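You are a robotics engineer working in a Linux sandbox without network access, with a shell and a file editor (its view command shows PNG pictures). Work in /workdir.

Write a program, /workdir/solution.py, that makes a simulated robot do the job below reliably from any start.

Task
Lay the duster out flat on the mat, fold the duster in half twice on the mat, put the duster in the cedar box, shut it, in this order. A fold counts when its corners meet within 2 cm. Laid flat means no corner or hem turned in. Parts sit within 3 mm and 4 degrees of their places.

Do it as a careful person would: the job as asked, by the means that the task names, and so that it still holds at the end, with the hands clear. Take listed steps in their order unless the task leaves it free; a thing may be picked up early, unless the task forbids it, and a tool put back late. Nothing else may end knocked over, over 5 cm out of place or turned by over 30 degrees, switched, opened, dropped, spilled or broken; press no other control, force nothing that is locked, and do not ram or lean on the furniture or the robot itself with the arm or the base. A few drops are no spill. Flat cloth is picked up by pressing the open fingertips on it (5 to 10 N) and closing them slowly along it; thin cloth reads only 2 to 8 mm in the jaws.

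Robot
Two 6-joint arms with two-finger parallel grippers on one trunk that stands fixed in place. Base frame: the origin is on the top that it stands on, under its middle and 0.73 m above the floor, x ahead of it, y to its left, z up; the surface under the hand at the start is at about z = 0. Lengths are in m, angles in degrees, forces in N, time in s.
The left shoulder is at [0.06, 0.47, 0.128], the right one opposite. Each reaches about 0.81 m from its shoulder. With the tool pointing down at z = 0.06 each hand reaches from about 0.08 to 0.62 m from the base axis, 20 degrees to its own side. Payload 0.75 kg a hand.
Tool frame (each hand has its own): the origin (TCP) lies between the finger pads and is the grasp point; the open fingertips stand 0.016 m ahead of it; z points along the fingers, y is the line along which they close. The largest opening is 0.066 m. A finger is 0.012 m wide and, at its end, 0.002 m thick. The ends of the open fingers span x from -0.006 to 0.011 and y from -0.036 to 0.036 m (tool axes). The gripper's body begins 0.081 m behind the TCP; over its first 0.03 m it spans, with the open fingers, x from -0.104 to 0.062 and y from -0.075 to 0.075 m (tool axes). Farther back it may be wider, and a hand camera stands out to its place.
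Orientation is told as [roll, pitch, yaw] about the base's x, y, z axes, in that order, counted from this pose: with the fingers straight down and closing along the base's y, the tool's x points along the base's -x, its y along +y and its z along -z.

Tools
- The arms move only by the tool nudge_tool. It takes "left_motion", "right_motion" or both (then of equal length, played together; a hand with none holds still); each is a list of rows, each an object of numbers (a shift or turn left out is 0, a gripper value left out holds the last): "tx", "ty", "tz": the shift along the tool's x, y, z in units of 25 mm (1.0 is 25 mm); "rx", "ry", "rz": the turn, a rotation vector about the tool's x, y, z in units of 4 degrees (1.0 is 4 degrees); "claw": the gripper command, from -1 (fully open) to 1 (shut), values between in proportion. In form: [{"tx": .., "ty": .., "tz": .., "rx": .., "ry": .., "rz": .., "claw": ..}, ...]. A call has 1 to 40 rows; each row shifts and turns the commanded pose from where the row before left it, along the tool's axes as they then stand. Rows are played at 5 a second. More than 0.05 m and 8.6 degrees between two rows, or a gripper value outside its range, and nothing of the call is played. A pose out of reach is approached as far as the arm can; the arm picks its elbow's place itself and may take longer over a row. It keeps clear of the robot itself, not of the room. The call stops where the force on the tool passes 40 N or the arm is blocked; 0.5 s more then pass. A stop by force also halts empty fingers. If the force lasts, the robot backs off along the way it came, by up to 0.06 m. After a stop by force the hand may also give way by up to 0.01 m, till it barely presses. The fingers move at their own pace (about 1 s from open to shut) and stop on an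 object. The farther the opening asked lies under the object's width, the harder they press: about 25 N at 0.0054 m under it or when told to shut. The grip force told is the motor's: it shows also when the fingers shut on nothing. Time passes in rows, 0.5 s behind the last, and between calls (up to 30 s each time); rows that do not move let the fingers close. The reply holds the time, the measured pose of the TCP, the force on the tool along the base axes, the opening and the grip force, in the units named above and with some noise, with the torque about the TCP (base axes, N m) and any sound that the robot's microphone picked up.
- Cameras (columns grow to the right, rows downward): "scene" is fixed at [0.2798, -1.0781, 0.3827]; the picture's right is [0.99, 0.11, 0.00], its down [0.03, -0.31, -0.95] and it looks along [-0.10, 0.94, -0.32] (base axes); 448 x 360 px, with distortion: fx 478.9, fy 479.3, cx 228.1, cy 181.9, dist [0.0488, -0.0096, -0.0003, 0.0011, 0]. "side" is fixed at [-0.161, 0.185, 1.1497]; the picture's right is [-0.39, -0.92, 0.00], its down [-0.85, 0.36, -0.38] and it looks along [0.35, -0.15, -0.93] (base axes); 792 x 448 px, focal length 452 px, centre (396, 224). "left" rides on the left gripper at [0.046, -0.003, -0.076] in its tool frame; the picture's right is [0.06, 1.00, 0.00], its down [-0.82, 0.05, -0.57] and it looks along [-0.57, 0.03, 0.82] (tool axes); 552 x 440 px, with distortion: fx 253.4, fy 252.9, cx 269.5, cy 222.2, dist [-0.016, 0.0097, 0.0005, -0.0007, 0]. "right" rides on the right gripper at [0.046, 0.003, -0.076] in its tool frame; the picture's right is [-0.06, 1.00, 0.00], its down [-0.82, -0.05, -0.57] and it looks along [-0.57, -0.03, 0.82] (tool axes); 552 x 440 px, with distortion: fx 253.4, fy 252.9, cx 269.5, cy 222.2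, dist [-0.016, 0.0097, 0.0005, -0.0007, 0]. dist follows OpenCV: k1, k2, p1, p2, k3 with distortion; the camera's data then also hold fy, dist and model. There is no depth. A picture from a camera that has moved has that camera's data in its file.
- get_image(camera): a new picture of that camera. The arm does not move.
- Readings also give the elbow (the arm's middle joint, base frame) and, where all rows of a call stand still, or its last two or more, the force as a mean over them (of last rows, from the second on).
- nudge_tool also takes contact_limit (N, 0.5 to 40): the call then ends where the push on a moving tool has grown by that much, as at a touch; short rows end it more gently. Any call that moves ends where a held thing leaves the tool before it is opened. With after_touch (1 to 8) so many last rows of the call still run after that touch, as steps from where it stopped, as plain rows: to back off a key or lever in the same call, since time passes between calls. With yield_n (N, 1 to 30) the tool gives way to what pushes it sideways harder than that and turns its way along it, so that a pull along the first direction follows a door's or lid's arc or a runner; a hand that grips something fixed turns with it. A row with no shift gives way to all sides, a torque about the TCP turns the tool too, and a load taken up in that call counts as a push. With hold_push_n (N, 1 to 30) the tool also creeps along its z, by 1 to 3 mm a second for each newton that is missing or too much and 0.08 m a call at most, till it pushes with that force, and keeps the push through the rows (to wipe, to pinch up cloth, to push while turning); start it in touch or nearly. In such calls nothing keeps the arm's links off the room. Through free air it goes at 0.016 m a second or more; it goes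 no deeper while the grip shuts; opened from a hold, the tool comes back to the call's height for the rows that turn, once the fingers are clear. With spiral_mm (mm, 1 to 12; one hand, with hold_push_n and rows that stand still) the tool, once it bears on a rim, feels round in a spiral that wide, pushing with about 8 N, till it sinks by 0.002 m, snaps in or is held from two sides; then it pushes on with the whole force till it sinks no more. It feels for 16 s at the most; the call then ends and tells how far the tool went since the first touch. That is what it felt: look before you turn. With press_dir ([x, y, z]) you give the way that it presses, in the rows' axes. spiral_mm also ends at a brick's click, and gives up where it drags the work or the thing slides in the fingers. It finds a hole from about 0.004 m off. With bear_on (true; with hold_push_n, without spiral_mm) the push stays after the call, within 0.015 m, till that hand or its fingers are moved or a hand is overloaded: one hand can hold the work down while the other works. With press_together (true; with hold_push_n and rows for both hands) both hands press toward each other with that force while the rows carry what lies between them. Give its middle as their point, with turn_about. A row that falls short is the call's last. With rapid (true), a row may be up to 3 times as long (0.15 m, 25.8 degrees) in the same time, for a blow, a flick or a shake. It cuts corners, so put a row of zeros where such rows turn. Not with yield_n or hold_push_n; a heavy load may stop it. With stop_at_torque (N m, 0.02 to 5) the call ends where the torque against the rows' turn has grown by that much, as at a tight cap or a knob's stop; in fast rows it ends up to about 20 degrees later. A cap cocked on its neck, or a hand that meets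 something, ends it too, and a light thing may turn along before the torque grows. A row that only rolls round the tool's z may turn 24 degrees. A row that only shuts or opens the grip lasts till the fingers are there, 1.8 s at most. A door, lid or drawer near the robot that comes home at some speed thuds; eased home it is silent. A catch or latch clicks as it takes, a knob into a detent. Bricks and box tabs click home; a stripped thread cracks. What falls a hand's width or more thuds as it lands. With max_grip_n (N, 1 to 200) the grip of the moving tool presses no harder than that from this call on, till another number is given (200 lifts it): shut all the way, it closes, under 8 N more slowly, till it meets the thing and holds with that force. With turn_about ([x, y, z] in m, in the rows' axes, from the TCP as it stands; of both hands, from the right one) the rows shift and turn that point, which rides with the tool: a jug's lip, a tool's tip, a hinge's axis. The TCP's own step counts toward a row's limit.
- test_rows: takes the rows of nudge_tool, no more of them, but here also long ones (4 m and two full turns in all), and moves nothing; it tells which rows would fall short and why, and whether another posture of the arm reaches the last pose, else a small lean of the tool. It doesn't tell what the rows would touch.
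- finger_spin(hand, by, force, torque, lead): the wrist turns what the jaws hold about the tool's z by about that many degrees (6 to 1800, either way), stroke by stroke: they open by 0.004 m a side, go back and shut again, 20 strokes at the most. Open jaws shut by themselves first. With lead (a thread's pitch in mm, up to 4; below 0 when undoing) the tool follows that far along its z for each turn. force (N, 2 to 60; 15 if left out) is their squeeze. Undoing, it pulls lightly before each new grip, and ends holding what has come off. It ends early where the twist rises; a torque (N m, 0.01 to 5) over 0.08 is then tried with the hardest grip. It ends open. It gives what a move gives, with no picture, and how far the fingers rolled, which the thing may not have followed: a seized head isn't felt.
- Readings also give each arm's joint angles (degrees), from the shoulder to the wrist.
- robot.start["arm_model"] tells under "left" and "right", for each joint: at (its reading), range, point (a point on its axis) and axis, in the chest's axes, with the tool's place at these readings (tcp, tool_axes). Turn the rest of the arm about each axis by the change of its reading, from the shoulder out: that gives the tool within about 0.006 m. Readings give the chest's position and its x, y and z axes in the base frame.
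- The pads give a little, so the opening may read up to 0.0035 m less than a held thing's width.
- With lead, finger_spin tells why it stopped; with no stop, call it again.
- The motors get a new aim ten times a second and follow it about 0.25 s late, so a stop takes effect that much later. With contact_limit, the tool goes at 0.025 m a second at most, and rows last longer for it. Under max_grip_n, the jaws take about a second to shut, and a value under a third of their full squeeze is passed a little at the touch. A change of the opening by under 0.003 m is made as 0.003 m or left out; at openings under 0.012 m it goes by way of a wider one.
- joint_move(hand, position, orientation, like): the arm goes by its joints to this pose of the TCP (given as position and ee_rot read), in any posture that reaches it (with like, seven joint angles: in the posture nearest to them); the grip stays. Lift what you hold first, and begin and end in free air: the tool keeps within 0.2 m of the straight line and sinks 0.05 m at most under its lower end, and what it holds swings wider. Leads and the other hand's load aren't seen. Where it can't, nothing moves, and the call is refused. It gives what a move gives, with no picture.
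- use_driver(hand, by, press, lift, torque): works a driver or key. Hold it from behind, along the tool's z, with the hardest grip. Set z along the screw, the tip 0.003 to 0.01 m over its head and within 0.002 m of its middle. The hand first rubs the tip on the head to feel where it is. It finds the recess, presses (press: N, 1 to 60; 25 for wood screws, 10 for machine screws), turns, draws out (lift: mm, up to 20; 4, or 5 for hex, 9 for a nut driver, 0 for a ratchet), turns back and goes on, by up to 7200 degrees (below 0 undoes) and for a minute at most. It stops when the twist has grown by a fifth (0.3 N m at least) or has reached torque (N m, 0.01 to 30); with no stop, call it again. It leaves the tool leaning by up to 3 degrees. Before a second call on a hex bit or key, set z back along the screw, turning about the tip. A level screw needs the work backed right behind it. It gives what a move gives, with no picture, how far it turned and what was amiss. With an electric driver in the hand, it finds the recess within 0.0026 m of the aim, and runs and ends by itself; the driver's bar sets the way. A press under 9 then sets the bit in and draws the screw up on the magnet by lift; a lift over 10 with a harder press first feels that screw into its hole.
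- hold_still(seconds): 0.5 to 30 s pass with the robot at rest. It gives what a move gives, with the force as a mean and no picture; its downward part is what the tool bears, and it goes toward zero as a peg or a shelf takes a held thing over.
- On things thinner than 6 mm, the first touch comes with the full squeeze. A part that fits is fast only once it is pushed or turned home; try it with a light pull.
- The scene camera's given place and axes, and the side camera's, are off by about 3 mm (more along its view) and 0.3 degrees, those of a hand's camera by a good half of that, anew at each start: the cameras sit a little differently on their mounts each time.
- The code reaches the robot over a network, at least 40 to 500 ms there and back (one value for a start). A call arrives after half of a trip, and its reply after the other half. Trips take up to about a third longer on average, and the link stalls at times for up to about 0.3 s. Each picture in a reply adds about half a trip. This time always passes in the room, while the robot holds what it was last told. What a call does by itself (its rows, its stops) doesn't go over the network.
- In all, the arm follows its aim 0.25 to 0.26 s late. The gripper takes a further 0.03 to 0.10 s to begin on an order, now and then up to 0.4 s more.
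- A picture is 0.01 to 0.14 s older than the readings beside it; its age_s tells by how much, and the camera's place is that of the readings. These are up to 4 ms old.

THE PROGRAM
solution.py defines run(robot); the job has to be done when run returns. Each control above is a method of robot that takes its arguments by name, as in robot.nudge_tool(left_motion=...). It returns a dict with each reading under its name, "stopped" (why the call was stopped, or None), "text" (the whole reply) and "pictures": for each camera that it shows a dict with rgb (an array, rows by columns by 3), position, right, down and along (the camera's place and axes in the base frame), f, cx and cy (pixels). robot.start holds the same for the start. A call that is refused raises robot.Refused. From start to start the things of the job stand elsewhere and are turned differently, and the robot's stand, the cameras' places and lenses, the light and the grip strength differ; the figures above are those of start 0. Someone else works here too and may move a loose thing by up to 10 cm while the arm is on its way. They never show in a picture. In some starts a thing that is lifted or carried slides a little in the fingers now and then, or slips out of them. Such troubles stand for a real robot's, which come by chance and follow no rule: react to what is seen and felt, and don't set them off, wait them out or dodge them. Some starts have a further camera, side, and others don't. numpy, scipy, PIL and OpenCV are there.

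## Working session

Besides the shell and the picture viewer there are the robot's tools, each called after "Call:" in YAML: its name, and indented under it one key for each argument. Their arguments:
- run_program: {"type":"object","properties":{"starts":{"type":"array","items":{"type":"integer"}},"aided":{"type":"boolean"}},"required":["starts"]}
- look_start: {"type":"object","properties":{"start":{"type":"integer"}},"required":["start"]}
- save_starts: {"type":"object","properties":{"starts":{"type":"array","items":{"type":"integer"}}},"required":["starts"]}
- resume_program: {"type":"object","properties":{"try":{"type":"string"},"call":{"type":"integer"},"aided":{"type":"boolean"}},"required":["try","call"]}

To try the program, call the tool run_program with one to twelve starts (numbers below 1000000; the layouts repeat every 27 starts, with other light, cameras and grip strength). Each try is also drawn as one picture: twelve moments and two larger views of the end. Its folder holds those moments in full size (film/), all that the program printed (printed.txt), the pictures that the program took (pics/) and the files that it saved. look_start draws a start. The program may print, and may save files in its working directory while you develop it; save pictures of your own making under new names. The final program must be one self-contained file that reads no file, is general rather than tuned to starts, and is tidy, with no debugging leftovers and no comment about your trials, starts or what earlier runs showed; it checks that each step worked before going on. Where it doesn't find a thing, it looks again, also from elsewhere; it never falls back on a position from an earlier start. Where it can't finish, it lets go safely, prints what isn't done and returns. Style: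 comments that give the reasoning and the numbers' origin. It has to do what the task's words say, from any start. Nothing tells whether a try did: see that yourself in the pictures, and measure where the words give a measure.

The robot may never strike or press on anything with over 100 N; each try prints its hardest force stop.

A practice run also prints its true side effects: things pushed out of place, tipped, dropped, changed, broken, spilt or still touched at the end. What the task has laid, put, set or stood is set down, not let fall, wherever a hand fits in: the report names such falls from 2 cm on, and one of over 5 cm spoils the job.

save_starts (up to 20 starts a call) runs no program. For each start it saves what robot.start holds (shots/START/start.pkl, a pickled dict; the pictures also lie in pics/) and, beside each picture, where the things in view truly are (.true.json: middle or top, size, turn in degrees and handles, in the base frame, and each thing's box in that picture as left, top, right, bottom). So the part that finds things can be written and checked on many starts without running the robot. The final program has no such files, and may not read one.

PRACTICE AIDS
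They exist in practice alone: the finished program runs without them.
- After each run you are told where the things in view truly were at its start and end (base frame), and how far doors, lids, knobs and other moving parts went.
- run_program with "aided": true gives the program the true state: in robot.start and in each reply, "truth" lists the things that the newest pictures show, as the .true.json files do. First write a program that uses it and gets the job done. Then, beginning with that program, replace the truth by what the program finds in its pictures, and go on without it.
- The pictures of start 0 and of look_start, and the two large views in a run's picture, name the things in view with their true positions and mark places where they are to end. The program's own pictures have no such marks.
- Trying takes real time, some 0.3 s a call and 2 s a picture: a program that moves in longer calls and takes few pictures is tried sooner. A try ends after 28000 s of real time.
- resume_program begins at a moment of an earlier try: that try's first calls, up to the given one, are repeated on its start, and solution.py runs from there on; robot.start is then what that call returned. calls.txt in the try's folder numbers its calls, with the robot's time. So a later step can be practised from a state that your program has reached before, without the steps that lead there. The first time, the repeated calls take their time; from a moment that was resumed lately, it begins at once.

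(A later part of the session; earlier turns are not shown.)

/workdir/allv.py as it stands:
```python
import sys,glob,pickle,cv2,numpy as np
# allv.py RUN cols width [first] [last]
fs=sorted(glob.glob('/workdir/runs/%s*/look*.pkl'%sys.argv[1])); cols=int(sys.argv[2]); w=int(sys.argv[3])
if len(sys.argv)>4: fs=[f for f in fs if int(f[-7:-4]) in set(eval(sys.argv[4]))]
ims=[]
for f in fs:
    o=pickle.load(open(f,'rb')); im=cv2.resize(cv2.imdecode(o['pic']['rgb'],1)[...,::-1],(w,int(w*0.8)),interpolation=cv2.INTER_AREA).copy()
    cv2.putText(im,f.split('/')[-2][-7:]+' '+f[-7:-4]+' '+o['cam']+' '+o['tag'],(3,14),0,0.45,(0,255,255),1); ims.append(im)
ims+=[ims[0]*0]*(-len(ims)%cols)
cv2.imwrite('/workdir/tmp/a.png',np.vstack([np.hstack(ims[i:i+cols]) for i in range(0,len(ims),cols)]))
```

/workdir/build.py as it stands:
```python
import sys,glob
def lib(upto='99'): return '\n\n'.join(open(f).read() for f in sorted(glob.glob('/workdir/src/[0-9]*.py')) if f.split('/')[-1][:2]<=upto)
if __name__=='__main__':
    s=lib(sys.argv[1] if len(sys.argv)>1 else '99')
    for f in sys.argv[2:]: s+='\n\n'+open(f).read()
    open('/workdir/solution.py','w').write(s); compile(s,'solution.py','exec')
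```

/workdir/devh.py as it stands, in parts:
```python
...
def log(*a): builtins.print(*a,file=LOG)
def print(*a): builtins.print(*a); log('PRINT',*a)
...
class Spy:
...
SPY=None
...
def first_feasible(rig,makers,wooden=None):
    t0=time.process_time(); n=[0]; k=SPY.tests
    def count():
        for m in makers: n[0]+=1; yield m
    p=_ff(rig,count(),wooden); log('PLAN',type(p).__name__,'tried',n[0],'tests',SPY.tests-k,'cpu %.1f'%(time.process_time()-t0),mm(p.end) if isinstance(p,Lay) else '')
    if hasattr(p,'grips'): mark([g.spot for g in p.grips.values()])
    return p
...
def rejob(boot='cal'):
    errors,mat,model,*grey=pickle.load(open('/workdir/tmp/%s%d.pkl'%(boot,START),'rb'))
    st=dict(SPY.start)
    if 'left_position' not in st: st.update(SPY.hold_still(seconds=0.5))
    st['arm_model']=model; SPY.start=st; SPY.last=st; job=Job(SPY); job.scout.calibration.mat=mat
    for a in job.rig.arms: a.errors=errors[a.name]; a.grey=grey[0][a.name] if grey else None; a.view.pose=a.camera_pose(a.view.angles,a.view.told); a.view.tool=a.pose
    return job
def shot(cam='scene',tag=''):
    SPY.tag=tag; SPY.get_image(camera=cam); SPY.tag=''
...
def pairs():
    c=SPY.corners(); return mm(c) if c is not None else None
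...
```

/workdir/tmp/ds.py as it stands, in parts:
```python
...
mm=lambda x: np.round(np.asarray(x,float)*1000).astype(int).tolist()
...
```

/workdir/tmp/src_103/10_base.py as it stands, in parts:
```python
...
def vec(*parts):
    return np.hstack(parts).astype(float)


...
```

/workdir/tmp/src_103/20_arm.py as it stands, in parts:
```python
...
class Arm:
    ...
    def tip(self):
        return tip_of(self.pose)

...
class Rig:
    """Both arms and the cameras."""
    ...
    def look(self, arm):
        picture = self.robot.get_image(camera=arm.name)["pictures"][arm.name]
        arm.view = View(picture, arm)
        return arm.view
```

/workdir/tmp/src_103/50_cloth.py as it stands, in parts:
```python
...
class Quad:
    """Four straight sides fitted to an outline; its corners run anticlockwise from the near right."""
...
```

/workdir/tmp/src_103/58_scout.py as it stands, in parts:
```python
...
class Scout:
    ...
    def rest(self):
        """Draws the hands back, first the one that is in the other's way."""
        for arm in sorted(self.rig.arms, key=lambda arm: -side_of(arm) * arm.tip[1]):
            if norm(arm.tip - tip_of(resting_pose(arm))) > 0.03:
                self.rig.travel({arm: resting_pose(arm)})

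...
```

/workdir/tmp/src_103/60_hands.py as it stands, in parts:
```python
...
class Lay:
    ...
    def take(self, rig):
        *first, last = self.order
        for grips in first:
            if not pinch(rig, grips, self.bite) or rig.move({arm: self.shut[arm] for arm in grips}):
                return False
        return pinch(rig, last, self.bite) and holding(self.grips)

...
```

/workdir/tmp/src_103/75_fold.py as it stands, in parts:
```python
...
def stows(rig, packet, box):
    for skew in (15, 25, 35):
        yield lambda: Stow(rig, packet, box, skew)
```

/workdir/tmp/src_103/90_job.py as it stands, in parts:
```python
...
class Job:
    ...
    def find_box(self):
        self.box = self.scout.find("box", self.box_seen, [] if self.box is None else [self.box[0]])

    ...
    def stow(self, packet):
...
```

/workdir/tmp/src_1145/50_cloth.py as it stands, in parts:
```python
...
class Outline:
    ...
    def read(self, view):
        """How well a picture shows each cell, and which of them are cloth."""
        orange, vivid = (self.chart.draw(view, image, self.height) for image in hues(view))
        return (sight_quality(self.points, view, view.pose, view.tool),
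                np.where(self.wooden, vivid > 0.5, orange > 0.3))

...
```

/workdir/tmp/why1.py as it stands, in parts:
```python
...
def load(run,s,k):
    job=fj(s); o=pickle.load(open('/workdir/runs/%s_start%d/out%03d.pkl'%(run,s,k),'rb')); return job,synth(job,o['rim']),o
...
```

```bash
cd /workdir; ls -l --time-style=full-iso -d tmp/src_* | awk '{print $6,$7,$9}'; ls runs/091_start50/*.py runs/095_start60/*.py 2>/dev/null; for v in tmp/src_1710 tmp/src_1925 tmp/src_2030 tmp/src_2200; do echo == $v; diff <(sed -n '/^class Stow/,$p' $v/75_fold.py) <(sed -n '/^class Stow/,$p' tmp/src_097/75_fold.py) | head -30; done
cat > tmp/nip.py <<'E'
from ds import *
import re
for run in sys.argv[1:]:
  for d in sorted(glob.glob('/workdir/runs/%s_start*'%run)):
    L=open(d+'/log.txt').read().split('\n')
    for i,l in enumerate(L):
        if l.startswith('ACT nip True'):
            n=int(re.findall(r'look (\d+)','\n'.join(L[:i]))[-1]); lk=pickle.load(open(d+'/look%03d.pkl'%n,'rb'))
            def tips(line):
                m=re.match(r' #\d+ t[\d.]+ (\w) \d+ (\[.*?\]) (\[.*?\]) F (\[.*?\]) w ([\d.]+)',line)
                return m
            k=[x for x in L[i:i+22] if x.startswith('ACT bite')][0]
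            nb=int(re.findall(r'look (\d+) left bite','\n'.join(L[i:i+22]))[0])
            cs=[np.array(pickle.load(open(d+'/look%03d.pkl'%j,'rb'))['truth']['duster']['own_corners']) for j in (n,nb)]
            o=np.argsort(cs[0][:,2]); ul=[(c[o[2:]].mean(0)-c[o[:2]].mean(0))[:2] for c in cs]
            q=[x for x in L[:i] if x.startswith('QUAD')][-1]
            print(d.split('/')[-1],l[13:],'force',L[i-1].split(' w ')[1].split()[1],'shift',mm(ul[1]-ul[0]),'low',mm((cs[1]-cs[0])[o[:2],:2].mean(0)),re.search(r'top [\d.]+',q).group(0),re.search(r'sides \[.*?\]',q).group(0),re.search(r'blunt \[.*?\]',q).group(0),k[9:20])
E
cd tmp; python3 nip.py 091 095 097 102 103
```

```text
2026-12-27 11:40:54.521014258 tmp/src_0427
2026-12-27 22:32:52.860264170 tmp/src_097
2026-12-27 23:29:06.478567381 tmp/src_103
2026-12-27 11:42:21.429151602 tmp/src_1145
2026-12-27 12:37:35.115645738 tmp/src_1240
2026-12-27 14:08:37.805005213 tmp/src_1415
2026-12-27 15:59:42.637242458 tmp/src_1600
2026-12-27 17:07:50.431952938 tmp/src_1710
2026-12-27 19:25:14.452552705 tmp/src_1925
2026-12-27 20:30:09.185155307 tmp/src_2030
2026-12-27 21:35:08.131761432 tmp/src_2200
runs/091_start50/solution.py
runs/095_start60/solution.py
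== tmp/src_1710
2c2
<     """A plan: the left hand takes the packet by its closed corner and lays it into the box.
---
>     """A plan: the left hand takes the packet well inside its left side and lays it into the box.
4c4,6
<     All layers meet at that corner, so none can shift against another while they hang from it.
---
>     Held on a crease, the layers would fan out as they hang; held far from both creases, they cannot.
>     But cloth does not slide up a finger.  So the right hand first nips the closed corner, which stands
>     off the mat, and lifts it: the left hand's finger then gets under that side without touching it.
7,14c9,19
<     OPENING, DEPTH = 0.04, 0.018
<     # The fingertips' way down, as (distance past the box's middle along its diagonal, height).  The
<     # packet hangs 0.17 m long: its low end brushes over the rim, and so trails when it lands.
<     WAY_IN = ((-0.17, 0.26), (-0.17, 0.22), (-0.10, 0.20), (-0.04, 0.16), (0.01, 0.11), (0.05, 0.07), (0.08, 0.042))
< 
<     def __init__(self, arm, packet, box, side):
<         self.arm = arm
<         out = unit(packet.at(1, 1) - packet.middle)
---
>     OPENING, LIFT = 0.04, 0.055             # of the right hand
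>     # The fingertips' way down, as (distance past the box's middle, height).  The packet hangs 0.09 m
>     # below them: its low end brushes over the rim, and so trails when it lands.
>     WAY_IN = ((-0.12, 0.19), (-0.12, 0.16), (-0.08, 0.135), (-0.045, 0.105), (-0.015, 0.072), (0.005, 0.047),
>               (0.02, 0.035))
>     OFF_MIDDLE = 0.013                      # how much nearer than the side's middle the left hand holds
> 
>     def __init__(self, rig, packet, box, skew):
>         left, right = rig.arms
>         ahead, out = unit(packet.at(1, 0.5) - packet.at(0, 0.5)), unit(packet.at(1, 1) - packet.middle)
== tmp/src_1925
2c2
<     """A plan: the left hand takes the packet by its closed corner and lays it into the box.
---
>     """A plan: the left hand takes the packet well inside its left side and lays it into the box.
4c4,6
<     All layers meet at that corner, so none can shift against another while they hang from it.
---
>     Held on a crease, the layers would fan out as they hang; held far from both creases, they cannot.
>     But cloth does not slide up a finger.  So the right hand first nips the closed corner, which stands
>     off the mat, and lifts it: the left hand's finger then gets under that side without touching it.
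7,14c9,19
<     OPENING, DEPTH = 0.04, 0.018
<     # The fingertips' way down, as (distance past the box's middle along its diagonal, height).  The
<     # packet hangs 0.17 m long: its low end brushes over the rim, and so trails when it lands.
<     WAY_IN = ((-0.17, 0.26), (-0.17, 0.22), (-0.10, 0.20), (-0.04, 0.16), (0.01, 0.11), (0.05, 0.07), (0.08, 0.042))
< 
<     def __init__(self, arm, packet, box, side):
<         self.arm = arm
<         out = unit(packet.at(1, 1) - packet.middle)
---
>     OPENING, LIFT = 0.04, 0.055             # of the right hand
>     # The fingertips' way down, as (distance past the box's middle, height).  The packet hangs 0.09 m
>     # below them: its low end brushes over the rim, and so trails when it lands.
>     WAY_IN = ((-0.12, 0.19), (-0.12, 0.16), (-0.08, 0.135), (-0.045, 0.105), (-0.015, 0.072), (0.005, 0.047),
>               (0.02, 0.035))
>     OFF_MIDDLE = 0.013                      # how much nearer than the side's middle the left hand holds
> 
>     def __init__(self, rig, packet, box, skew):
>         left, right = rig.arms
>         ahead, out = unit(packet.at(1, 0.5) - packet.at(0, 0.5)), unit(packet.at(1, 1) - packet.middle)
== tmp/src_2030
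46c46
<         if (scoop(rig, right, self.nip, self.R, self.OPENING, 0.004)
---
>         if (scoop(rig, right, *(skimming(place, self.R, self.OPENING, 0.004) for place in self.nip))
== tmp/src_2200
091_start50 0.0033 force 26.0 shift [-1, -1] low [18, 6] top 0.028 sides [133, 137, 135, 142] blunt [4, 4, 3, 6] True 0.003 
091_start51 0.004 force 20.6 shift [1, -3] low [9, 11] top 0.018 sides [137, 137, 135, 139] blunt [5, 1, 3, 3] True 0.0035
091_start52 0.0038 force 3.8 shift [-1, 0] low [20, 3] top 0.019 sides [139, 137, 136, 134] blunt [3, 3, 3, 2] True 0.0032
091_start53 0.0031 force 31.1 shift [3, -3] low [9, 2] top 0.024 sides [140, 133, 130, 140] blunt [7, 3, 3, 3] True 0.0029
091_start54 0.0044 force 7.8 shift [2, -1] low [5, 6] top 0.02 sides [139, 139, 131, 137] blunt [8, 5, 3, 3] True 0.0031
091_start56 0.004 force 4.3 shift [-1, -1] low [10, 4] top 0.024 sides [144, 133, 129, 138] blunt [7, 6, 3, 0] True 0.0032
091_start58 0.0035 force 33.0 shift [2, -3] low [6, 7] top 0.03 sides [138, 141, 128, 133] blunt [4, 7, 3, 1] True 0.0034
091_start59 0.0034 force 31.1 shift [0, -2] low [5, 16] top 0.018 sides [138, 139, 133, 143] blunt [2, 5, 2, 5] True 0.0031
095_start60 0.0036 force 25.9 shift [2, -2] low [5, 13] top 0.022 sides [140, 136, 133, 145] blunt [11, 2, 2, 2] True 0.0032
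095_start61 0.0035 force 23.2 shift [2, 0] low [4, 15] top 0.02 sides [135, 139, 138, 143] blunt [9, 2, 3, 4] True 0.0044
095_start69 0.0086 force 14.4 shift [2, 0] low [6, 16] top 0.023 sides [135, 140, 136, 146] blunt [10, 4, 5, 1] True 0.004 
095_start71 0.0061 force 8.3 shift [2, 0] low [12, 6] top 0.025 sides [139, 138, 133, 142] blunt [6, 3, 2, 1] True 0.003 
097_start74 0.002 force 5.5 shift [4, 5] low [-10, -9] top 0.017 sides [139, 143, 134, 136] blunt [2, 2, 7, 4] True 0.0035
097_start77 0.004 force 24.4 shift [1, -7] low [4, 18] top 0.025 sides [135, 137, 136, 135] blunt [3, 1, 3, 3] True 0.0076
097_start80 0.004 force 30.9 shift [0, -1] low [-3, 23] top 0.015 sides [138, 142, 136, 132] blunt [3, 2, 6, 2] False 0.065
097_start80 0.0108 force 29.4 shift [3, -2] low [14, 26] top 0.016 sides [138, 136, 138, 136] blunt [2, 3, 1, 2] False 0.065
097_start80 0.0086 force 22.1 shift [0, -2] low [17, 21] top 0.018 sides [141, 138, 140, 134] blunt [3, 4, 1, 3] True 0.0054
097_start81 0.0033 force 28.7 shift [-1, 0] low [14, 1] top 0.018 sides [138, 145, 137, 135] blunt [5, 5, 3, 6] True 0.003 
097_start82 0.0036 force 5.0 shift [4, 2] low [3, -8] top 0.018 sides [139, 144, 135, 142] blunt [4, 5, 8, 8] True 0.0023
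097_start83 0.0048 force 4.7 shift [1, -3] low [8, 4] top 0.022 sides [146, 134, 126, 134] blunt [4, 3, 1, 5] True 0.0033
102_start43 0.0034 force 5.9 shift [4, 5] low [2, -9] top 0.02 sides [138, 141, 136, 133] blunt [4, 3, 7, 2] True 0.003 
103_start84 0.009 force 32.5 shift [1, 5] low [12, -2] top 0.021 sides [135, 143, 137, 138] blunt [4, 3, 5, 6] True 0.0031
103_start86 0.0035 force 33.2 shift [2, -2] low [15, 1] top 0.021 sides [140, 138, 135, 136] blunt [5, 2, 4, 2] True 0.003 
103_start87 0.0027 force 5.4 shift [2, 15] low [9, -1] top 0.02 sides [140, 141, 136, 137] blunt [6, 1, 6, 4] True 0.0031
103_start88 0.0034 force 33.1 shift [2, 0] low [10, 7] top 0.017 sides [139, 135, 137, 140] blunt [5, 3, 1, 7] True 0.0031
103_start90 0.0036 force 33.0 shift [0, 0] low [7, 8] top 0.024 sides [137, 138, 135, 134] blunt [3, 5, 1, 2] True 0.0032
103_start91 0.0043 force 27.8 shift [2, 3] low [32, 2] top 0.027 sides [138, 138, 133, 138] blunt [4, 6, 1, 3] True 0.0053
103_start93 0.0048 force 7.4 shift [0, 3] low [8, 10] top 0.016 sides [137, 138, 137, 135] blunt [3, 3, 4, 3] True 0.0034
103_start94 0.0064 force 10.0 shift [3, -1] low [17, 3] top 0.026 sides [140, 136, 135, 140] blunt [4, 2, 2, 2] True 0.0032
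103_start95 0.0066 force 24.4 shift [-1, 12] low [9, 8] top 0.026 sides [140, 139, 135, 134] blunt [4, 1, 4, 1] True 0.0043
```

```bash
cd /workdir; cat > exp.py <<'E'
_mv2=Rig.move; WATCH=[None]
def _move2(rig,ways,*a,**k):
    r=_mv2(rig,ways,*a,**k)
    if WATCH[0] and (rig.left in ways and rig.left.tip[2]<0.05 or rig.right in ways):
        shot('left' if rig.left in ways else 'right','w'); log('W',mm(rig.left.tip),mm(rig.right.tip),pairs())
    return r
Rig.move=_move2
def main():
    job=rejob(); rig=job.rig; SPY.kind='F2'; job.last_seen=job.place+vec(-0.03,0.035)
    q=Quad(job.look(0.12,0.005)); SPY.kind='box'; job.find_box(); job.scout.rest()
    plan=first_feasible(rig,stows(rig,q,job.box)); WATCH[0]=1
    plan.take(rig)
E
python3 build.py 99 devh.py exp.py
```

```text
(no output)
```

Call:
resume_program:
  try: "103_start87"
  call: 174
  aided: true

```text
start 87: the program ran to its end; ended at 304 s after 42 calls; force stops 0; side effects: duster is still touched; picture: runs/104_start87/film.png
truly, at the start (base frame, m): duster middle [0.362, -0.477, 0.016], its own corners [[0.387, -0.596, 0.019], [0.314, -0.568, 0.001], [0.321, -0.334, 0.002], [0.436, -0.508, 0.023]], 36% lying open; mat top [0.158, -0.131, 0.0], turned 90.0 degrees; duster box top [0.288, 0.204, 0.017], turned -180.0 degrees; cedar lid middle [0.063, 0.204, 0.027], turned -90.0 degrees; cedar box middle [0.288, 0.204, 0.035], turned -90.0 degrees; cedar box job board middle [0.183, 0.204, 0.006], turned -90.0 degrees
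truly, at the end (base frame, m): duster middle [0.177, -0.094, 0.018], its own corners [[0.122, -0.165, 0.003], [0.129, -0.161, 0.001], [0.136, -0.168, 0.014], [0.141, -0.17, 0.003]], 24% lying open; mat top [0.158, -0.131, 0.0], turned 90.0 degrees; duster box top [0.288, 0.204, 0.017], turned -180.0 degrees; cedar lid middle [0.063, 0.204, 0.027], turned -90.0 degrees; cedar box middle [0.288, 0.204, 0.035], turned -90.0 degrees; cedar box job board middle [0.183, 0.204, 0.006], turned -90.0 degrees
```

```bash
cd /workdir; cut -c1-170 runs/104_start87/log.txt | grep -v "^ #.*look" | tail -42; python3 allv.py 104_start87 4 395 "range(3,21)"
```

```text
 #4 t265.5 r 4 [0.1939, -0.1722, 0.3227] [-2.8, 12.9, 90.6] F [-3.6, -8.8, -8.4] w 0.0655 0.2   
QUAD 1 F2 t266 #5 open 0.27 mid [168, -88] sides [141, 138, 135, 137] diag [199, 190] blunt [7, 1, 3, 2] tip [135, 110, 116, 115] stray 4 true sides [8, 9, 6, 19] diag [1
 #8 t268.3 l 8 [0.2798, 0.1875, 0.1841] [-1.2, 23.2, -89.5] F [-6.2, 10.1, -3.9] w 0.0659 0.1   
 #8 t268.3 r 8 [0.2736, -0.2797, 0.2202] [-3.5, 3.0, 52.9] F [6.3, 6.9, 4.7] w 0.0655 0.1   
FOUND box [286.1 210.8] [0.7616] (array([285.8, 210. ,  35. ]), -90.0, 0) t268 #9
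 #10 t271.6 l 8 [0.2679, 0.2637, 0.217] [-1.6, -0.5, -49.9] F [7.7, -7.0, 4.1] w 0.0659 0.1   
PLAN Stow tried 1 tests 1 cpu 0.1 
 #12 t274.6 r 11 [0.2322, -0.0147, 0.0417] [42.6, 1.7, 86.6] F [0.5, 1.5, 4.1] w 0.0395 0.2   
W [269, 272, 201] [222, 0, 38] [[104, -160, 3], [111, -157, 1], [116, -165, 13], [122, -166, 3]]
 #14 t275.8 r 2 [0.2314, -0.0161, 0.0294] [42.6, 1.8, 86.5] F [1.9, 2.0, 3.3] w 0.0395 0.0   
 #15 t276.9 r 3 [0.2312, -0.0159, 0.0214] [42.6, 1.7, 86.5] F [2.3, 1.6, 3.3] w 0.0395 0.1   
W [268, 272, 201] [221, -1, 18] [[104, -160, 3], [111, -157, 1], [116, -165, 13], [122, -166, 3]]
 #17 t278.9 r 6 [0.2207, -0.0379, 0.0196] [43.0, 0.4, 86.1] F [12.2, 14.4, 3.6] w 0.0392 0.0   
W [268, 273, 201] [212, -22, 15] [[104, -160, 3], [111, -157, 1], [116, -165, 13], [122, -166, 3]]
 #19 t280.2 r 3 [0.2171, -0.0417, 0.0197] [42.9, 0.4, 85.7] F [13.6, 12.7, 5.0] w 0.0392 0.0   
W [268, 273, 201] [208, -26, 15] [[104, -160, 3], [111, -157, 1], [116, -165, 13], [122, -166, 3]]
 #21 t282.7 r 9 [0.2139, -0.0448, 0.009] [43.3, 1.4, 87.2] F [-8.48, -10.56, 2.71] w 0.0078 19.3   
ACT nip True 0.0078
 #22 t284.6 r 6 [0.2174, -0.0491, 0.0492] [66.5, 0.9, 72.5] F [8.7, 10.6, -7.7] w 0.008 19.6   
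W [268, 273, 201] [212, -30, 51] [[108, -149, 3], [116, -147, 1], [119, -152, 13], [127, -155, 4]]
 #24 t285.8 r 2 [0.2167, -0.0511, 0.0541] [66.5, 0.5, 72.3] F [9.1, 9.8, -5.8] w 0.008 20.0   
 #25 t289.2 l 13 [0.1615, -0.0236, 0.0538] [-45.6, 0.2, 8.5] F [1.0, -0.2, 0.6] w 0.0659 0.1   
W [159, -31, 42] [211, -32, 57] [[109, -148, 3], [116, -146, 1], [119, -150, 14], [127, -154, 4]]
 #27 t290.4 l 2 [0.1602, -0.0216, 0.0481] [-45.3, 1.7, 9.6] F [1.2, -0.1, 0.8] w 0.0659 0.0   
 #28 t291.6 l 3 [0.1572, -0.0221, 0.04] [-44.7, 1.6, 9.3] F [0.1, 5.2, 2.8] w 0.0659 0.0   
W [155, -30, 28] [212, -32, 57] [[109, -147, 3], [117, -145, 1], [119, -150, 14], [127, -154, 4]]
 #30 t293.0 l 3 [0.1587, -0.0286, 0.0386] [-44.7, 1.8, 9.5] F [-4.0, 14.1, 8.7] w 0.0659 0.0   
W [156, -36, 27] [212, -33, 57] [[109, -147, 3], [117, -145, 1], [119, -150, 14], [128, -154, 4]]
 #32 t294.5 l 4 [0.1616, -0.0425, 0.0387] [-44.8, 1.8, 9.6] F [-3.4, 13.3, 8.7] w 0.0659 0.0   
W [159, -50, 27] [212, -33, 58] [[109, -147, 3], [117, -145, 1], [119, -150, 14], [128, -154, 4]]
 #34 t296.2 l 4 [0.1626, -0.0564, 0.0385] [-44.7, 1.7, 9.7] F [-4.5, 12.8, 8.4] w 0.0659 0.1   
W [161, -63, 26] [212, -33, 58] [[109, -147, 3], [117, -145, 1], [119, -150, 14], [128, -154, 4]]
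 #36 t297.7 l 4 [0.1628, -0.0685, 0.0387] [-44.5, 1.7, 9.6] F [-4.1, 14.2, 7.3] w 0.0659 0.1   
W [161, -75, 26] [212, -33, 58] [[109, -148, 3], [117, -145, 1], [120, -150, 14], [128, -154, 4]]
 #38 t300.6 l 9 [0.1601, -0.0701, 0.0376] [-44.5, 1.9, 9.3] F [-2.68, 8.54, 3.6] w 0.0029 26.9   
 #39 t302.2 r 4 [0.2174, -0.0514, 0.0565] [66.2, 0.3, 72.0] F [8.34, 8.62, -4.71] w 0.02 0.1   
 #40 t304.0 r 6 [0.2599, -0.0688, 0.0799] [66.0, 0.2, 71.5] F [-6.9, -5.8, 0.3] w 0.02 0.1   
W [159, -77, 25] [254, -51, 82] [[125, -161, 3], [132, -157, 1], [139, -164, 14], [144, -166, 3]]
ACT bite True 0.0029 [159, -77, 25] [8, 16, 12, 20, 18, 15] t304 #42
END t304 #42
```

View /workdir/tmp/a.png

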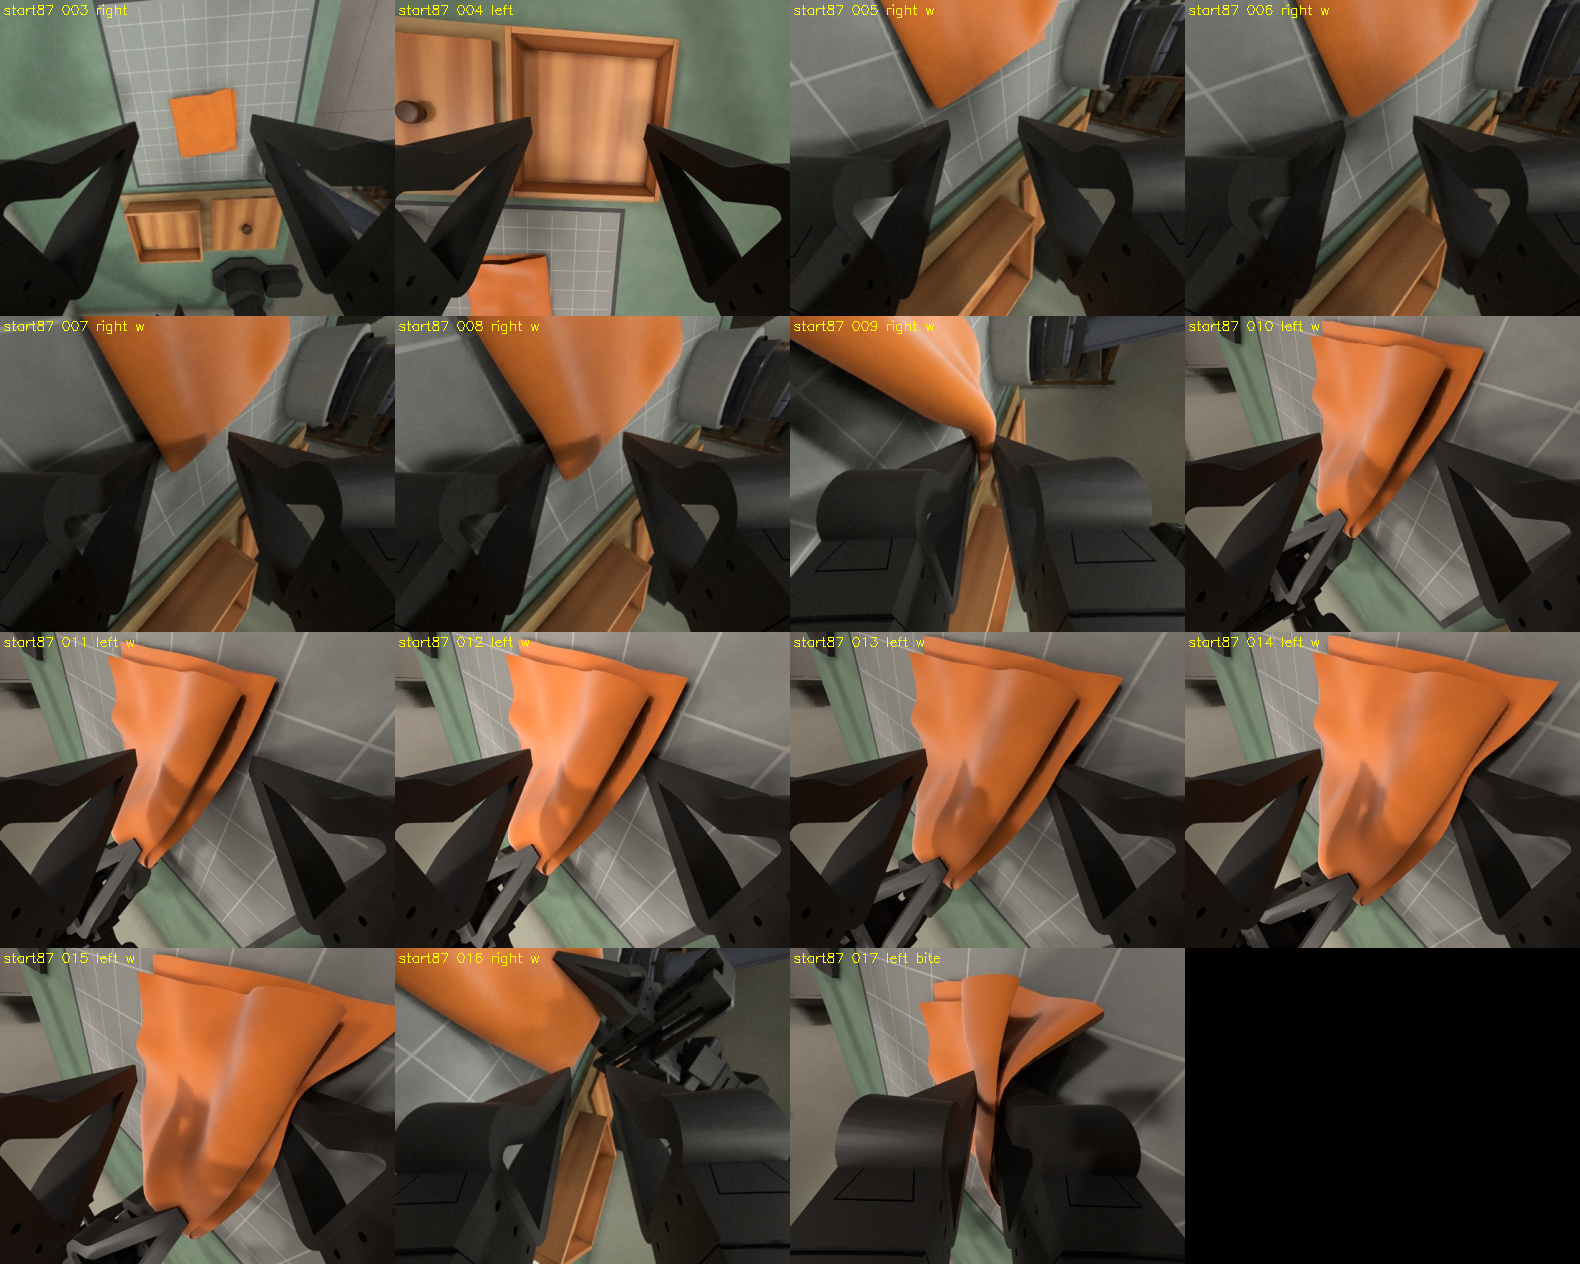

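```bash
cd /workdir; sed -n 1,286p src/20_arm.py | grep -n "def \|force\|grip" | head -60; sed -n '/    def play/,/    def follow/p' src/20_arm.py
```

```text
18:def placed(points, T):
22:def hands_gap(A, B):
34:    def __init__(self, name, start):
51:    def update(self, reply):
57:        self.force = vec(reply.get(self.name + "_mean force", reply[self.name + "_ft_force"]))
59:    def forget_command(self):
63:    def chain(self, angles):
74:    def pose_at(self, angles, errors=None):
78:    def correction(self, angles, errors=None):
82:    def camera_pose(self, angles, told, errors=None):
87:    def pose(self):
91:    def aim(self):
95:    def tip(self):
98:    def solve(self, pose, near=None, margin=2.0):
117:    def posture_toward(self, pose):
124:    def reaches(self, pose, margin=6.0):
127:    def toward(self, point, R):
136:    def rows(self, track):
158:    def __init__(self, robot):
165:    def other(self, arm):
168:    def play(self, tracks, **options):
193:    def move(self, ways, speed=0.18, opening=None, **options):
212:    def ways(stages):
220:    def follow(self, stages, **options):
223:    def route(self, goals):
231:    def travel(self, goals, opening=FULL_OPENING):
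237:    def allows(self, stages):
254:    def settle(self, goals, within=0.0015, tries=3):
268:    def sink_toward(self, arm, goal, heights):
280:    def jaws(self, arms, opening, rows=2, **options):
283:    def look(self, arm):
    def play(self, tracks, **options):
        """Plays {arm: [(pose or None, opening or None), ...]}; tells why it stopped, or None."""
        count = max(len(track) for track in tracks.values())
        tracks = {arm: track + [(None, None)] * (count - len(track)) for arm, track in tracks.items()}
        for first in range(0, count, self.MOST_ROWS):
            plans = {arm: arm.rows(track[first:first + self.MOST_ROWS]) for arm, track in tracks.items()}
            motions = {arm.name + "_motion": plan[0] for arm, plan in plans.items()}
            try:
                reply = self.robot.nudge_tool(**motions, **options)
            except self.robot.Refused as refusal:
                raise Trouble(f"a move was refused: {refusal}")
            for arm in self.arms:
                arm.update(reply)
            # Near the mast the robot may hold a hand back by a few millimetres, which cloth forgives.
            short = [float(way) + 0.001 * float(turn)
                     for way, turn in re.findall(r"short by ([\d.]+) m and ([\d.]+) degrees", reply["text"])]
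            stopped = reply["stopped"] or ("out of reach" if max(short, default=0) > 0.011 else None)
            for arm, (_, command, angles) in plans.items():
                arm.command, arm.command_angles = command, angles
                if stopped or short or "hold_push_n" in options:
                    arm.forget_command()
            if stopped:
                return stopped
        return None

    def move(self, ways, speed=0.18, opening=None, **options):
        """Moves {arm: pose or list of poses} in step along straight lines, easing in and out."""
        ways = {arm: [arm.aim] + (way if isinstance(way, list) else [way]) for arm, way in ways.items()}
        # 38 degrees a second stays under the 8.6 degrees that a plain row may turn.
        times, turn_rate = [0.0], np.radians(76 if options.get("rapid") else 38)
        for leg in range(len(next(iter(ways.values()))) - 1):
            steps = [inverse(way[leg]) @ way[leg + 1] for way in ways.values()]
            needs = [max(norm(step[:3, 3]) / speed, norm(rotvec_of(step[:3, :3])) / turn_rate) for step in steps]
            times.append(times[-1] + max(1e-4, *needs))
        count = int(np.ceil(times[-1] * self.ROWS_PER_SECOND + 1.5))
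        pace = np.minimum(1, np.minimum(np.arange(count) + 1, count - np.arange(count)) / 2)
        moments = np.cumsum(pace) / pace.sum() * times[-1]
        places = np.interp(moments, times, np.arange(len(times)))
        legs = np.minimum(places.astype(int), len(times) - 2)
        tracks = {arm: [(between(way[leg], way[leg + 1], place - leg), opening)
                        for leg, place in zip(legs, places)] for arm, way in ways.items()}
        return self.play(tracks, **options)

    @staticmethod
    def ways(stages):
        """Each arm's poses in a list of {arm: pose}; an arm that a stage leaves out waits."""
        ways = {arm: [arm.aim] for stage in stages for arm in stage}
        for stage in stages:
            for arm, way in ways.items():
                way.append(stage.get(arm, way[-1]))
        return {arm: way[1:] for arm, way in ways.items()}

    def follow(self, stages, **options):
```

```bash
cd /workdir; for s in 84 86 87 90 93; do echo $s; grep -h " w 0.00[0-9]* " runs/103_start$s/log.txt | awk '{for(i=1;i<=NF;i++) if($i=="w") printf "%s%s:%s/%s ", $1,$3,$(i+1)*1000,$(i+2)}' | cut -c1-1500; echo; done
```

```text
84
#47r:3.1/13.8 #48r:2.8/12.7 #49r:2.8/13.4 #50r:2.8/12.6 #72l:2.2/33.2 #72r:2.2/33.4 #73l:2.2/33.0 #73r:2.2/33.2 #74l:2.2/32.8 #74r:2.2/33.3 #75l:2.2/32.7 #75r:2.2/33.1 #95r:2.5/14.0 #96r:2.5/13.9 #105l:2.5/16.4 #106l:2.5/15.3 #106r:2.5/13.8 #107l:2.5/16.1 #107r:2.5/14.0 #108l:2.5/16.0 #108r:2.5/13.5 #109l:2.5/15.8 #109r:2.5/13.9 #110l:2.5/16.5 #110r:2.5/13.9 #132r:1.9/33.0 #133r:1.9/33.3 #152l:1.9/15.4 #152r:2.2/6.1 #153l:1.5/15.0 #153r:2.2/5.6 #154l:1.9/15.5 #154r:2.2/5.4 #155l:1.9/16.2 #155r:2.2/5.2 #156l:1.5/33.4 #156r:2.2/6.2 #157l:1.5/32.8 #157r:2.2/5.5 #183l:2.2/33.3 #183r:2.5/10.0 #184l:2.2/32.8 #184r:2.5/9.8 #185l:2.2/32.8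 #185r:2.5/10.5 #186l:2.2/32.6 #186r:2.5/9.9 #187l:2.2/32.3 #187r:2.5/10.0 #188l:2.2/32.8 #188r:2.5/10.4 #243r:2.8/11.1 #244r:2.5/10.8 #251l:2.8/7.6 #252l:2.8/7.0 #252r:2.5/11.1 #253l:2.8/7.7 #253r:2.5/11.2 #254l:2.8/7.2 #254r:2.5/10.6 #255l:2.8/6.9 #255r:2.5/11.0 #256l:2.8/7.5 #256r:2.5/11.5 #277l:2.5/8.6 #277r:2.5/7.4 #278l:2.2/7.6 #278r:2.5/7.3 #279l:2.2/7.2 #279r:2.5/6.9 #280l:1.9/7.1 #280r:2.5/6.9 #281l:1.9/6.5 #281r:2.5/6.5 #282l:1.9/7.2 #282r:2.5/6.6 #336l:2.5/11.6 #336r:2.5/11.1 #337l:2.5/12.0 #337r:2.5/11.3 #338l:2.5/12.1 #338r:2.5/11.0 #339l:2.5/11.9 #339r:2.5/11.4 #340l:2.5/11.9 #340r:2.5/10.6 #341l:2.5/11.6 #341r:2.5/11.1 #359r:2.8/10.0 #360r:2.5/9.5 #366l:2.8/7.5 #367l:2.5/5.9 #367r:2.5/9.5 #368l:2.5/6.0 #368r:2.5/9.2 #369l:2.5/6.5 #369r:2.5/9.7 #370l:2.5/5.7 #370r:2.5/9.3 #371l:2.5/6.4 #371r:2.8/9.0 #418r:2.5/33.4 #419r:2.2/33.6 #426l:2

86
#51r:3/15.9 #52r:2.7/15.8 #53r:2.7/15.4 #54r:2.7/16.2 #76l:2.2/33.6 #76r:2/32.8 #77l:2/33.1 #77r:2/32.6 #78l:2/32.4 #78r:2/33.0 #79l:2/33.1 #79r:2/33.2 #98l:2.2/33.6 #98r:2.2/15.2 #99l:2.2/32.6 #99r:2.5/15.4 #100l:2.2/33.2 #100r:2.5/15.5 #101l:2.2/32.5 #101r:2.5/15.3 #102l:2.2/32.9 #102r:2.5/15.3 #103l:2.2/33.0 #103r:2.5/15.2 #135l:5/0.0 #135r:4.7/0.1 #136l:2.5/28.1 #136r:2.5/28.5 #138l:2.2/28.3 #138r:2.5/28.4 #140l:2.2/27.9 #140r:2.5/29.1 #141l:2.2/27.8 #141r:2.5/28.7 #143l:2.2/27.9 #160l:5.7/5.0 #161l:1.8/33.2 #163l:1.8/32.4 #164l:1.8/32.8 #167l:1.8/33.0 #168l:1.8/32.2 #169l:1.8/32.9 #171r:2.2/32.9 #173l:2/33.2 #173r:2.2/33.1 #175l:2/32.7 #175r:2.2/32.7 #177l:2/32.9 #177r:2.2/32.7 #178l:2/33.3 #178r:2.2/32.9 #179r:2.2/33.3 #199r:3.5/33.2 #200r:3.5/32.8 #201r:3.5/33.5 #209l:3/33.1 #214l:3/33.0 

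87
#43r:2.2/27.4 #44r:2.2/26.5 #45r:2.2/27.1 #46r:2.2/26.7 #66l:2.2/27.1 #66r:2.2/26.8 #67l:2.2/26.9 #67r:2.2/26.8 #68l:2.2/26.6 #68r:2.2/27.3 #69l:2.2/27.2 #69r:2.2/27.1 #86l:2.1/26.9 #86r:2.7/19.1 #87l:2.1/27.3 #87r:2.7/18.9 #88l:2.1/26.9 #88r:2.7/18.6 #89l:2.1/27.0 #89r:2.7/19.0 #90l:2.1/27.2 #90r:2.7/18.7 #91l:2.1/26.9 #91r:2.7/18.8 #121l:2.4/27.2 #121r:2.5/27.0 #123l:2.2/27.1 #123r:2.4/26.9 #125l:2.2/27.3 #125r:2.4/27.4 #126l:2.2/26.6 #126r:2.4/26.8 #128l:2.2/27.1 #128r:2.4/27.2 #146l:2.1/15.2 #147l:2.1/15.2 #149l:2/14.6 #150l:2/15.2 #153l:2/15.2 #154l:2/14.6 #155l:2/15.0 #157r:2.5/27.1 #159l:2.1/26.9 #159r:2.5/27.2 #161l:2.2/27.2 #161r:2.5/26.9 #163l:2.1/26.5 #163r:2.7/27.3 #164l:2/26.9 #164r:2.5/26.0 #165l:2/27.3 #165r:2.5/27.1 #186r:2.7/5.4 #187r:2.7/5.0 #188r:2.7/5.1 #196l:3.1/26.5 #201l:3.1/27.2 

90
#44r:2.2/33.2 #45r:2/32.6 #46r:2/32.8 #47r:2/33.0 #63r:3.6/5.6 #64r:2/32.9 #70l:4.8/1.5 #71l:2/33.1 #72l:2/33.6 #72r:2/32.8 #73l:2/32.7 #73r:2/33.2 #74l:2/33.3 #74r:2/33.1 #92r:2.2/33.1 #93r:2.2/33.1 #110r:3/3.5 #111r:2.8/3.3 #117l:2.6/9.3 #118l:2.6/9.2 #118r:2.8/3.7 #119l:2.6/8.8 #119r:2.8/3.3 #120l:2.6/9.1 #120r:2.8/3.6 #121l:2.6/9.0 #121r:2.8/3.4 #122l:2.4/9.1 #122r:2.8/3.3 #148l:3/4.0 #148r:3.2/4.5 #149l:2.8/4.4 #149r:2/32.7 #150l:2.8/4.1 #150r:2/32.8 #151l:3/4.5 #151r:2/33.4 #152l:3/3.6 #152r:2/32.6 #153l:3/4.2 #153r:2/33.1 #177l:2.4/33.0 #177r:3.6/3.9 #179l:2.2/33.1 #179r:2.2/33.1 #181l:2.2/32.8 #181r:2.2/32.9 #182l:2.2/32.8 #182r:2.4/32.8 #184l:2.2/33.5 #199l:2.4/6.9 #200l:2.4/6.9 #202l:2.2/6.8 #203l:2.2/6.7 #205l:2.2/6.8 #206l:2.2/6.6 #207l:2.2/6.3 #209r:2.4/33.3 #211l:2.4/7.0 #211r:2.4/33.0 #213l:2.6/7.3 #213r:2.4/33.0 #215l:2.8/7.6 #215r:2.4/33.4 #216l:2.8/7.7 #216r:2.4/33.5 #217l:2.8/7.6 #238r:3.6/33.0 #239r:3.6/33.4 #240r:3.6/32.9 #248l:3.2/25.9 #253l:3.2/25.6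 

93
#45r:3.2/17.7 #46r:2.5/16.3 #47r:2.5/16.3 #48r:2.5/16.6 #68l:5.1/0.2 #68r:9.5/1.1 #69l:3.3/23.8 #69r:5/4.2 #70l:3.2/24.2 #70r:4.8/3.3 #71l:3.2/23.6 #71r:4.8/2.9 #72l:3.2/23.9 #72r:4.8/3.3 #90r:2.7/10.1 #91r:2.7/10.2 #98l:3.4/23.9 #99l:3.2/23.9 #99r:2.7/10.2 #100l:3.2/24.1 #100r:2.7/10.6 #101l:3/24.2 #101r:2.7/10.0 #102l:3/24.3 #102r:2.7/10.3 #103l:2.9/23.9 #103r:2.5/9.9 #138r:2.7/4.6 #139r:2.7/4.9 #148l:3.7/23.5 #149l:1.9/24.0 #149r:2.7/5.6 #150l:1.9/24.3 #150r:2.7/5.6 #151l:1.9/23.5 #151r:2.7/5.1 #152l:1.9/24.4 #152r:2.7/5.2 #153l:1.9/24.2 #153r:2.7/4.9 #176r:3.2/9.4 #177r:2.9/7.8 #186l:2.4/7.3 #187l:2.4/7.2 #187r:2.9/8.1 #188l:2.4/6.8 #188r:2.9/8.6 #189l:2.2/7.2 #189r:2.9/8.3 #190l:2.2/7.0 #190r:2.9/8.4 #191l:2.2/6.9 #191r:3.2/9.4 #209r:2.4/24.0 #210r:2.2/24.3 #211r:2.2/24.3 #212r:2.2/23.9 #232l:2.2/24.1 #232r:2.4/24.1 #233l:2.2/24.0 #233r:2.4/23.9 #234l:2.2/23.9 #234r:2.4/24.0 #235l:2.2/24.1 #235r:2.4/24.8 #236l:2.2/24.1 #236r:2.4/23.5 #256r:2.7/10.2 #257r:2.5/9.7 #266l:4.5/7.5 #267l:3/4.5 #267r:2.5/10.1 #268l:3/4.3 #268r:2.5/9.9 #269l:3/4.7 #269r:2.5/9.8 #270l:3.2/4.6 #270r:2.5/9.5 #271l:3.4/5.6 #271r:2.5/10.2 #295l:1.9/24.6 #295r:5.3/4.3 #296l:2.1/24.4 #296r:1.9/23.7 #297l:2.1/23.7 #297r:1.9/23.2 #298l:2.1/24.1 #298r:1.9/24.3 #299l:2.1/23.3 #299r:1.9/23.7 #300l:2.1/24.3 #300r:1.9/24.1 #324r:2.9/9.1 #325r:2.7/9.0 #332l:3/4.2 #333l:2.9/4.4 #333r:2.7/8.7 #334l:2.9/5.0 #334r:2.7/8.9 #335l:2.9/4.5 #335r:2.7/8.5 #336l:2.9/5.1 #336r:2.7/9.0 #337l:2.9/4.5 #337r:2.7/9.1 #412l:5.6
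```

```bash
cd /workdir; sed -n 28,62p src/20_arm.py; python3 - <<'E'
def sub(f,a,b):
    s=open(f).read(); assert s.count(a)==1,(f,a,s.count(a)); open(f,'w').write(s.replace(a,b))
sub('src/75_fold.py',"OPENING, LIFT = 0.04, 0.055 ","OPENING, LIFT = 0.04, 0.072 ")
E
cat > exp.py <<'E'
_mv2=Rig.move; WATCH=[None]
def _move2(rig,ways,*a,**k):
    r=_mv2(rig,ways,*a,**k)
    if WATCH[0] and (rig.left in ways and rig.left.tip[2]<0.05):
        shot('left' if rig.left in ways else 'right','w'); log('W',mm(rig.left.tip),mm(rig.right.tip),pairs())
    return r
Rig.move=_move2
def main():
    job=rejob(); rig=job.rig; SPY.kind='F2'; job.last_seen=job.place+vec(-0.03,0.035)
    q=Quad(job.look(0.12,0.005)); WATCH[0]=1
    job.stow(q)
E
python3 build.py 99 devh.py exp.py
```

```text
class Arm:
    """One arm: its readings, its kinematics and its calibration.

    Poses are true ones, in the frame that the mat's grid fixes, unless they are called 'read'.
    """

    def __init__(self, name, start):
        model = start["arm_model"][name]
        chest = pose_of(start["chest position"], np.array(start["chest axes"]).T)
        self.name = name
        self.joints = [i for i, axis in enumerate(model["axis"]) if any(axis)]
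        self.axes = [unit(chest[:3, :3] @ model["axis"][i]) for i in self.joints]
        self.points = [(chest @ vec(model["point"][i], 1))[:3] for i in self.joints]
        self.rest_angles = np.radians(model["at"])[self.joints]
        self.limits = np.radians(model["range"])[self.joints]
        left, _, right = np.linalg.svd(np.array(model["tool_axes"]).T)
        self.rest_pose = chest @ pose_of(model["tcp"], left @ right)
        self.shoulder = self.points[1]
        self.errors = np.zeros(len(ERROR_SPREAD))
        self.update(start)
        self.forget_command()
        self.view = self.grey = None        # its camera's last picture, and the mat's colour in it

    def update(self, reply):
        roll, pitch, yaw = reply[self.name + "_ee_rot"]
        R = spin("z", yaw) @ spin("y", pitch) @ spin("x", roll) @ FINGERS_DOWN
        self.read_pose = pose_of(reply[self.name + "_position"], R)
        self.angles = np.radians(reply[self.name + "_joint angles"])[self.joints]
        self.width = reply[self.name + "_width"]
        self.force = vec(reply.get(self.name + "_mean force", reply[self.name + "_ft_force"]))

    def forget_command(self):
        """After a stop or a regulated push the robot goes on from where the tool is."""
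        self.command, self.command_angles = self.read_pose, self.angles
```

Call:
resume_program:
  try: "103_start87"
  call: 174
  aided: true

```text
start 87: the program ran to its end; ended at 323 s after 44 calls; force stops 0; side effects: none; picture: runs/105_start87/film.png
truly, at the start (base frame, m): duster middle [0.362, -0.477, 0.016], its own corners [[0.387, -0.596, 0.019], [0.314, -0.568, 0.001], [0.321, -0.334, 0.002], [0.436, -0.508, 0.023]], 36% lying open; mat top [0.158, -0.131, 0.0], turned 90.0 degrees; duster box top [0.288, 0.204, 0.017], turned -180.0 degrees; cedar lid middle [0.063, 0.204, 0.027], turned -90.0 degrees; cedar box middle [0.288, 0.204, 0.035], turned -90.0 degrees; cedar box job board middle [0.183, 0.204, 0.006], turned -90.0 degrees
truly, at the end (base frame, m): duster middle [0.294, 0.221, 0.035], its own corners [[0.236, 0.149, 0.018], [0.259, 0.184, 0.018], [0.245, 0.147, 0.029], [0.25, 0.145, 0.02]], 24% lying open; mat top [0.158, -0.131, 0.0], turned 90.0 degrees; duster box top [0.288, 0.204, 0.017], turned -180.0 degrees; cedar lid middle [0.063, 0.204, 0.027], turned -90.0 degrees; cedar box middle [0.288, 0.204, 0.035], turned -90.0 degrees; cedar box job board middle [0.183, 0.204, 0.006], turned -90.0 degrees
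```

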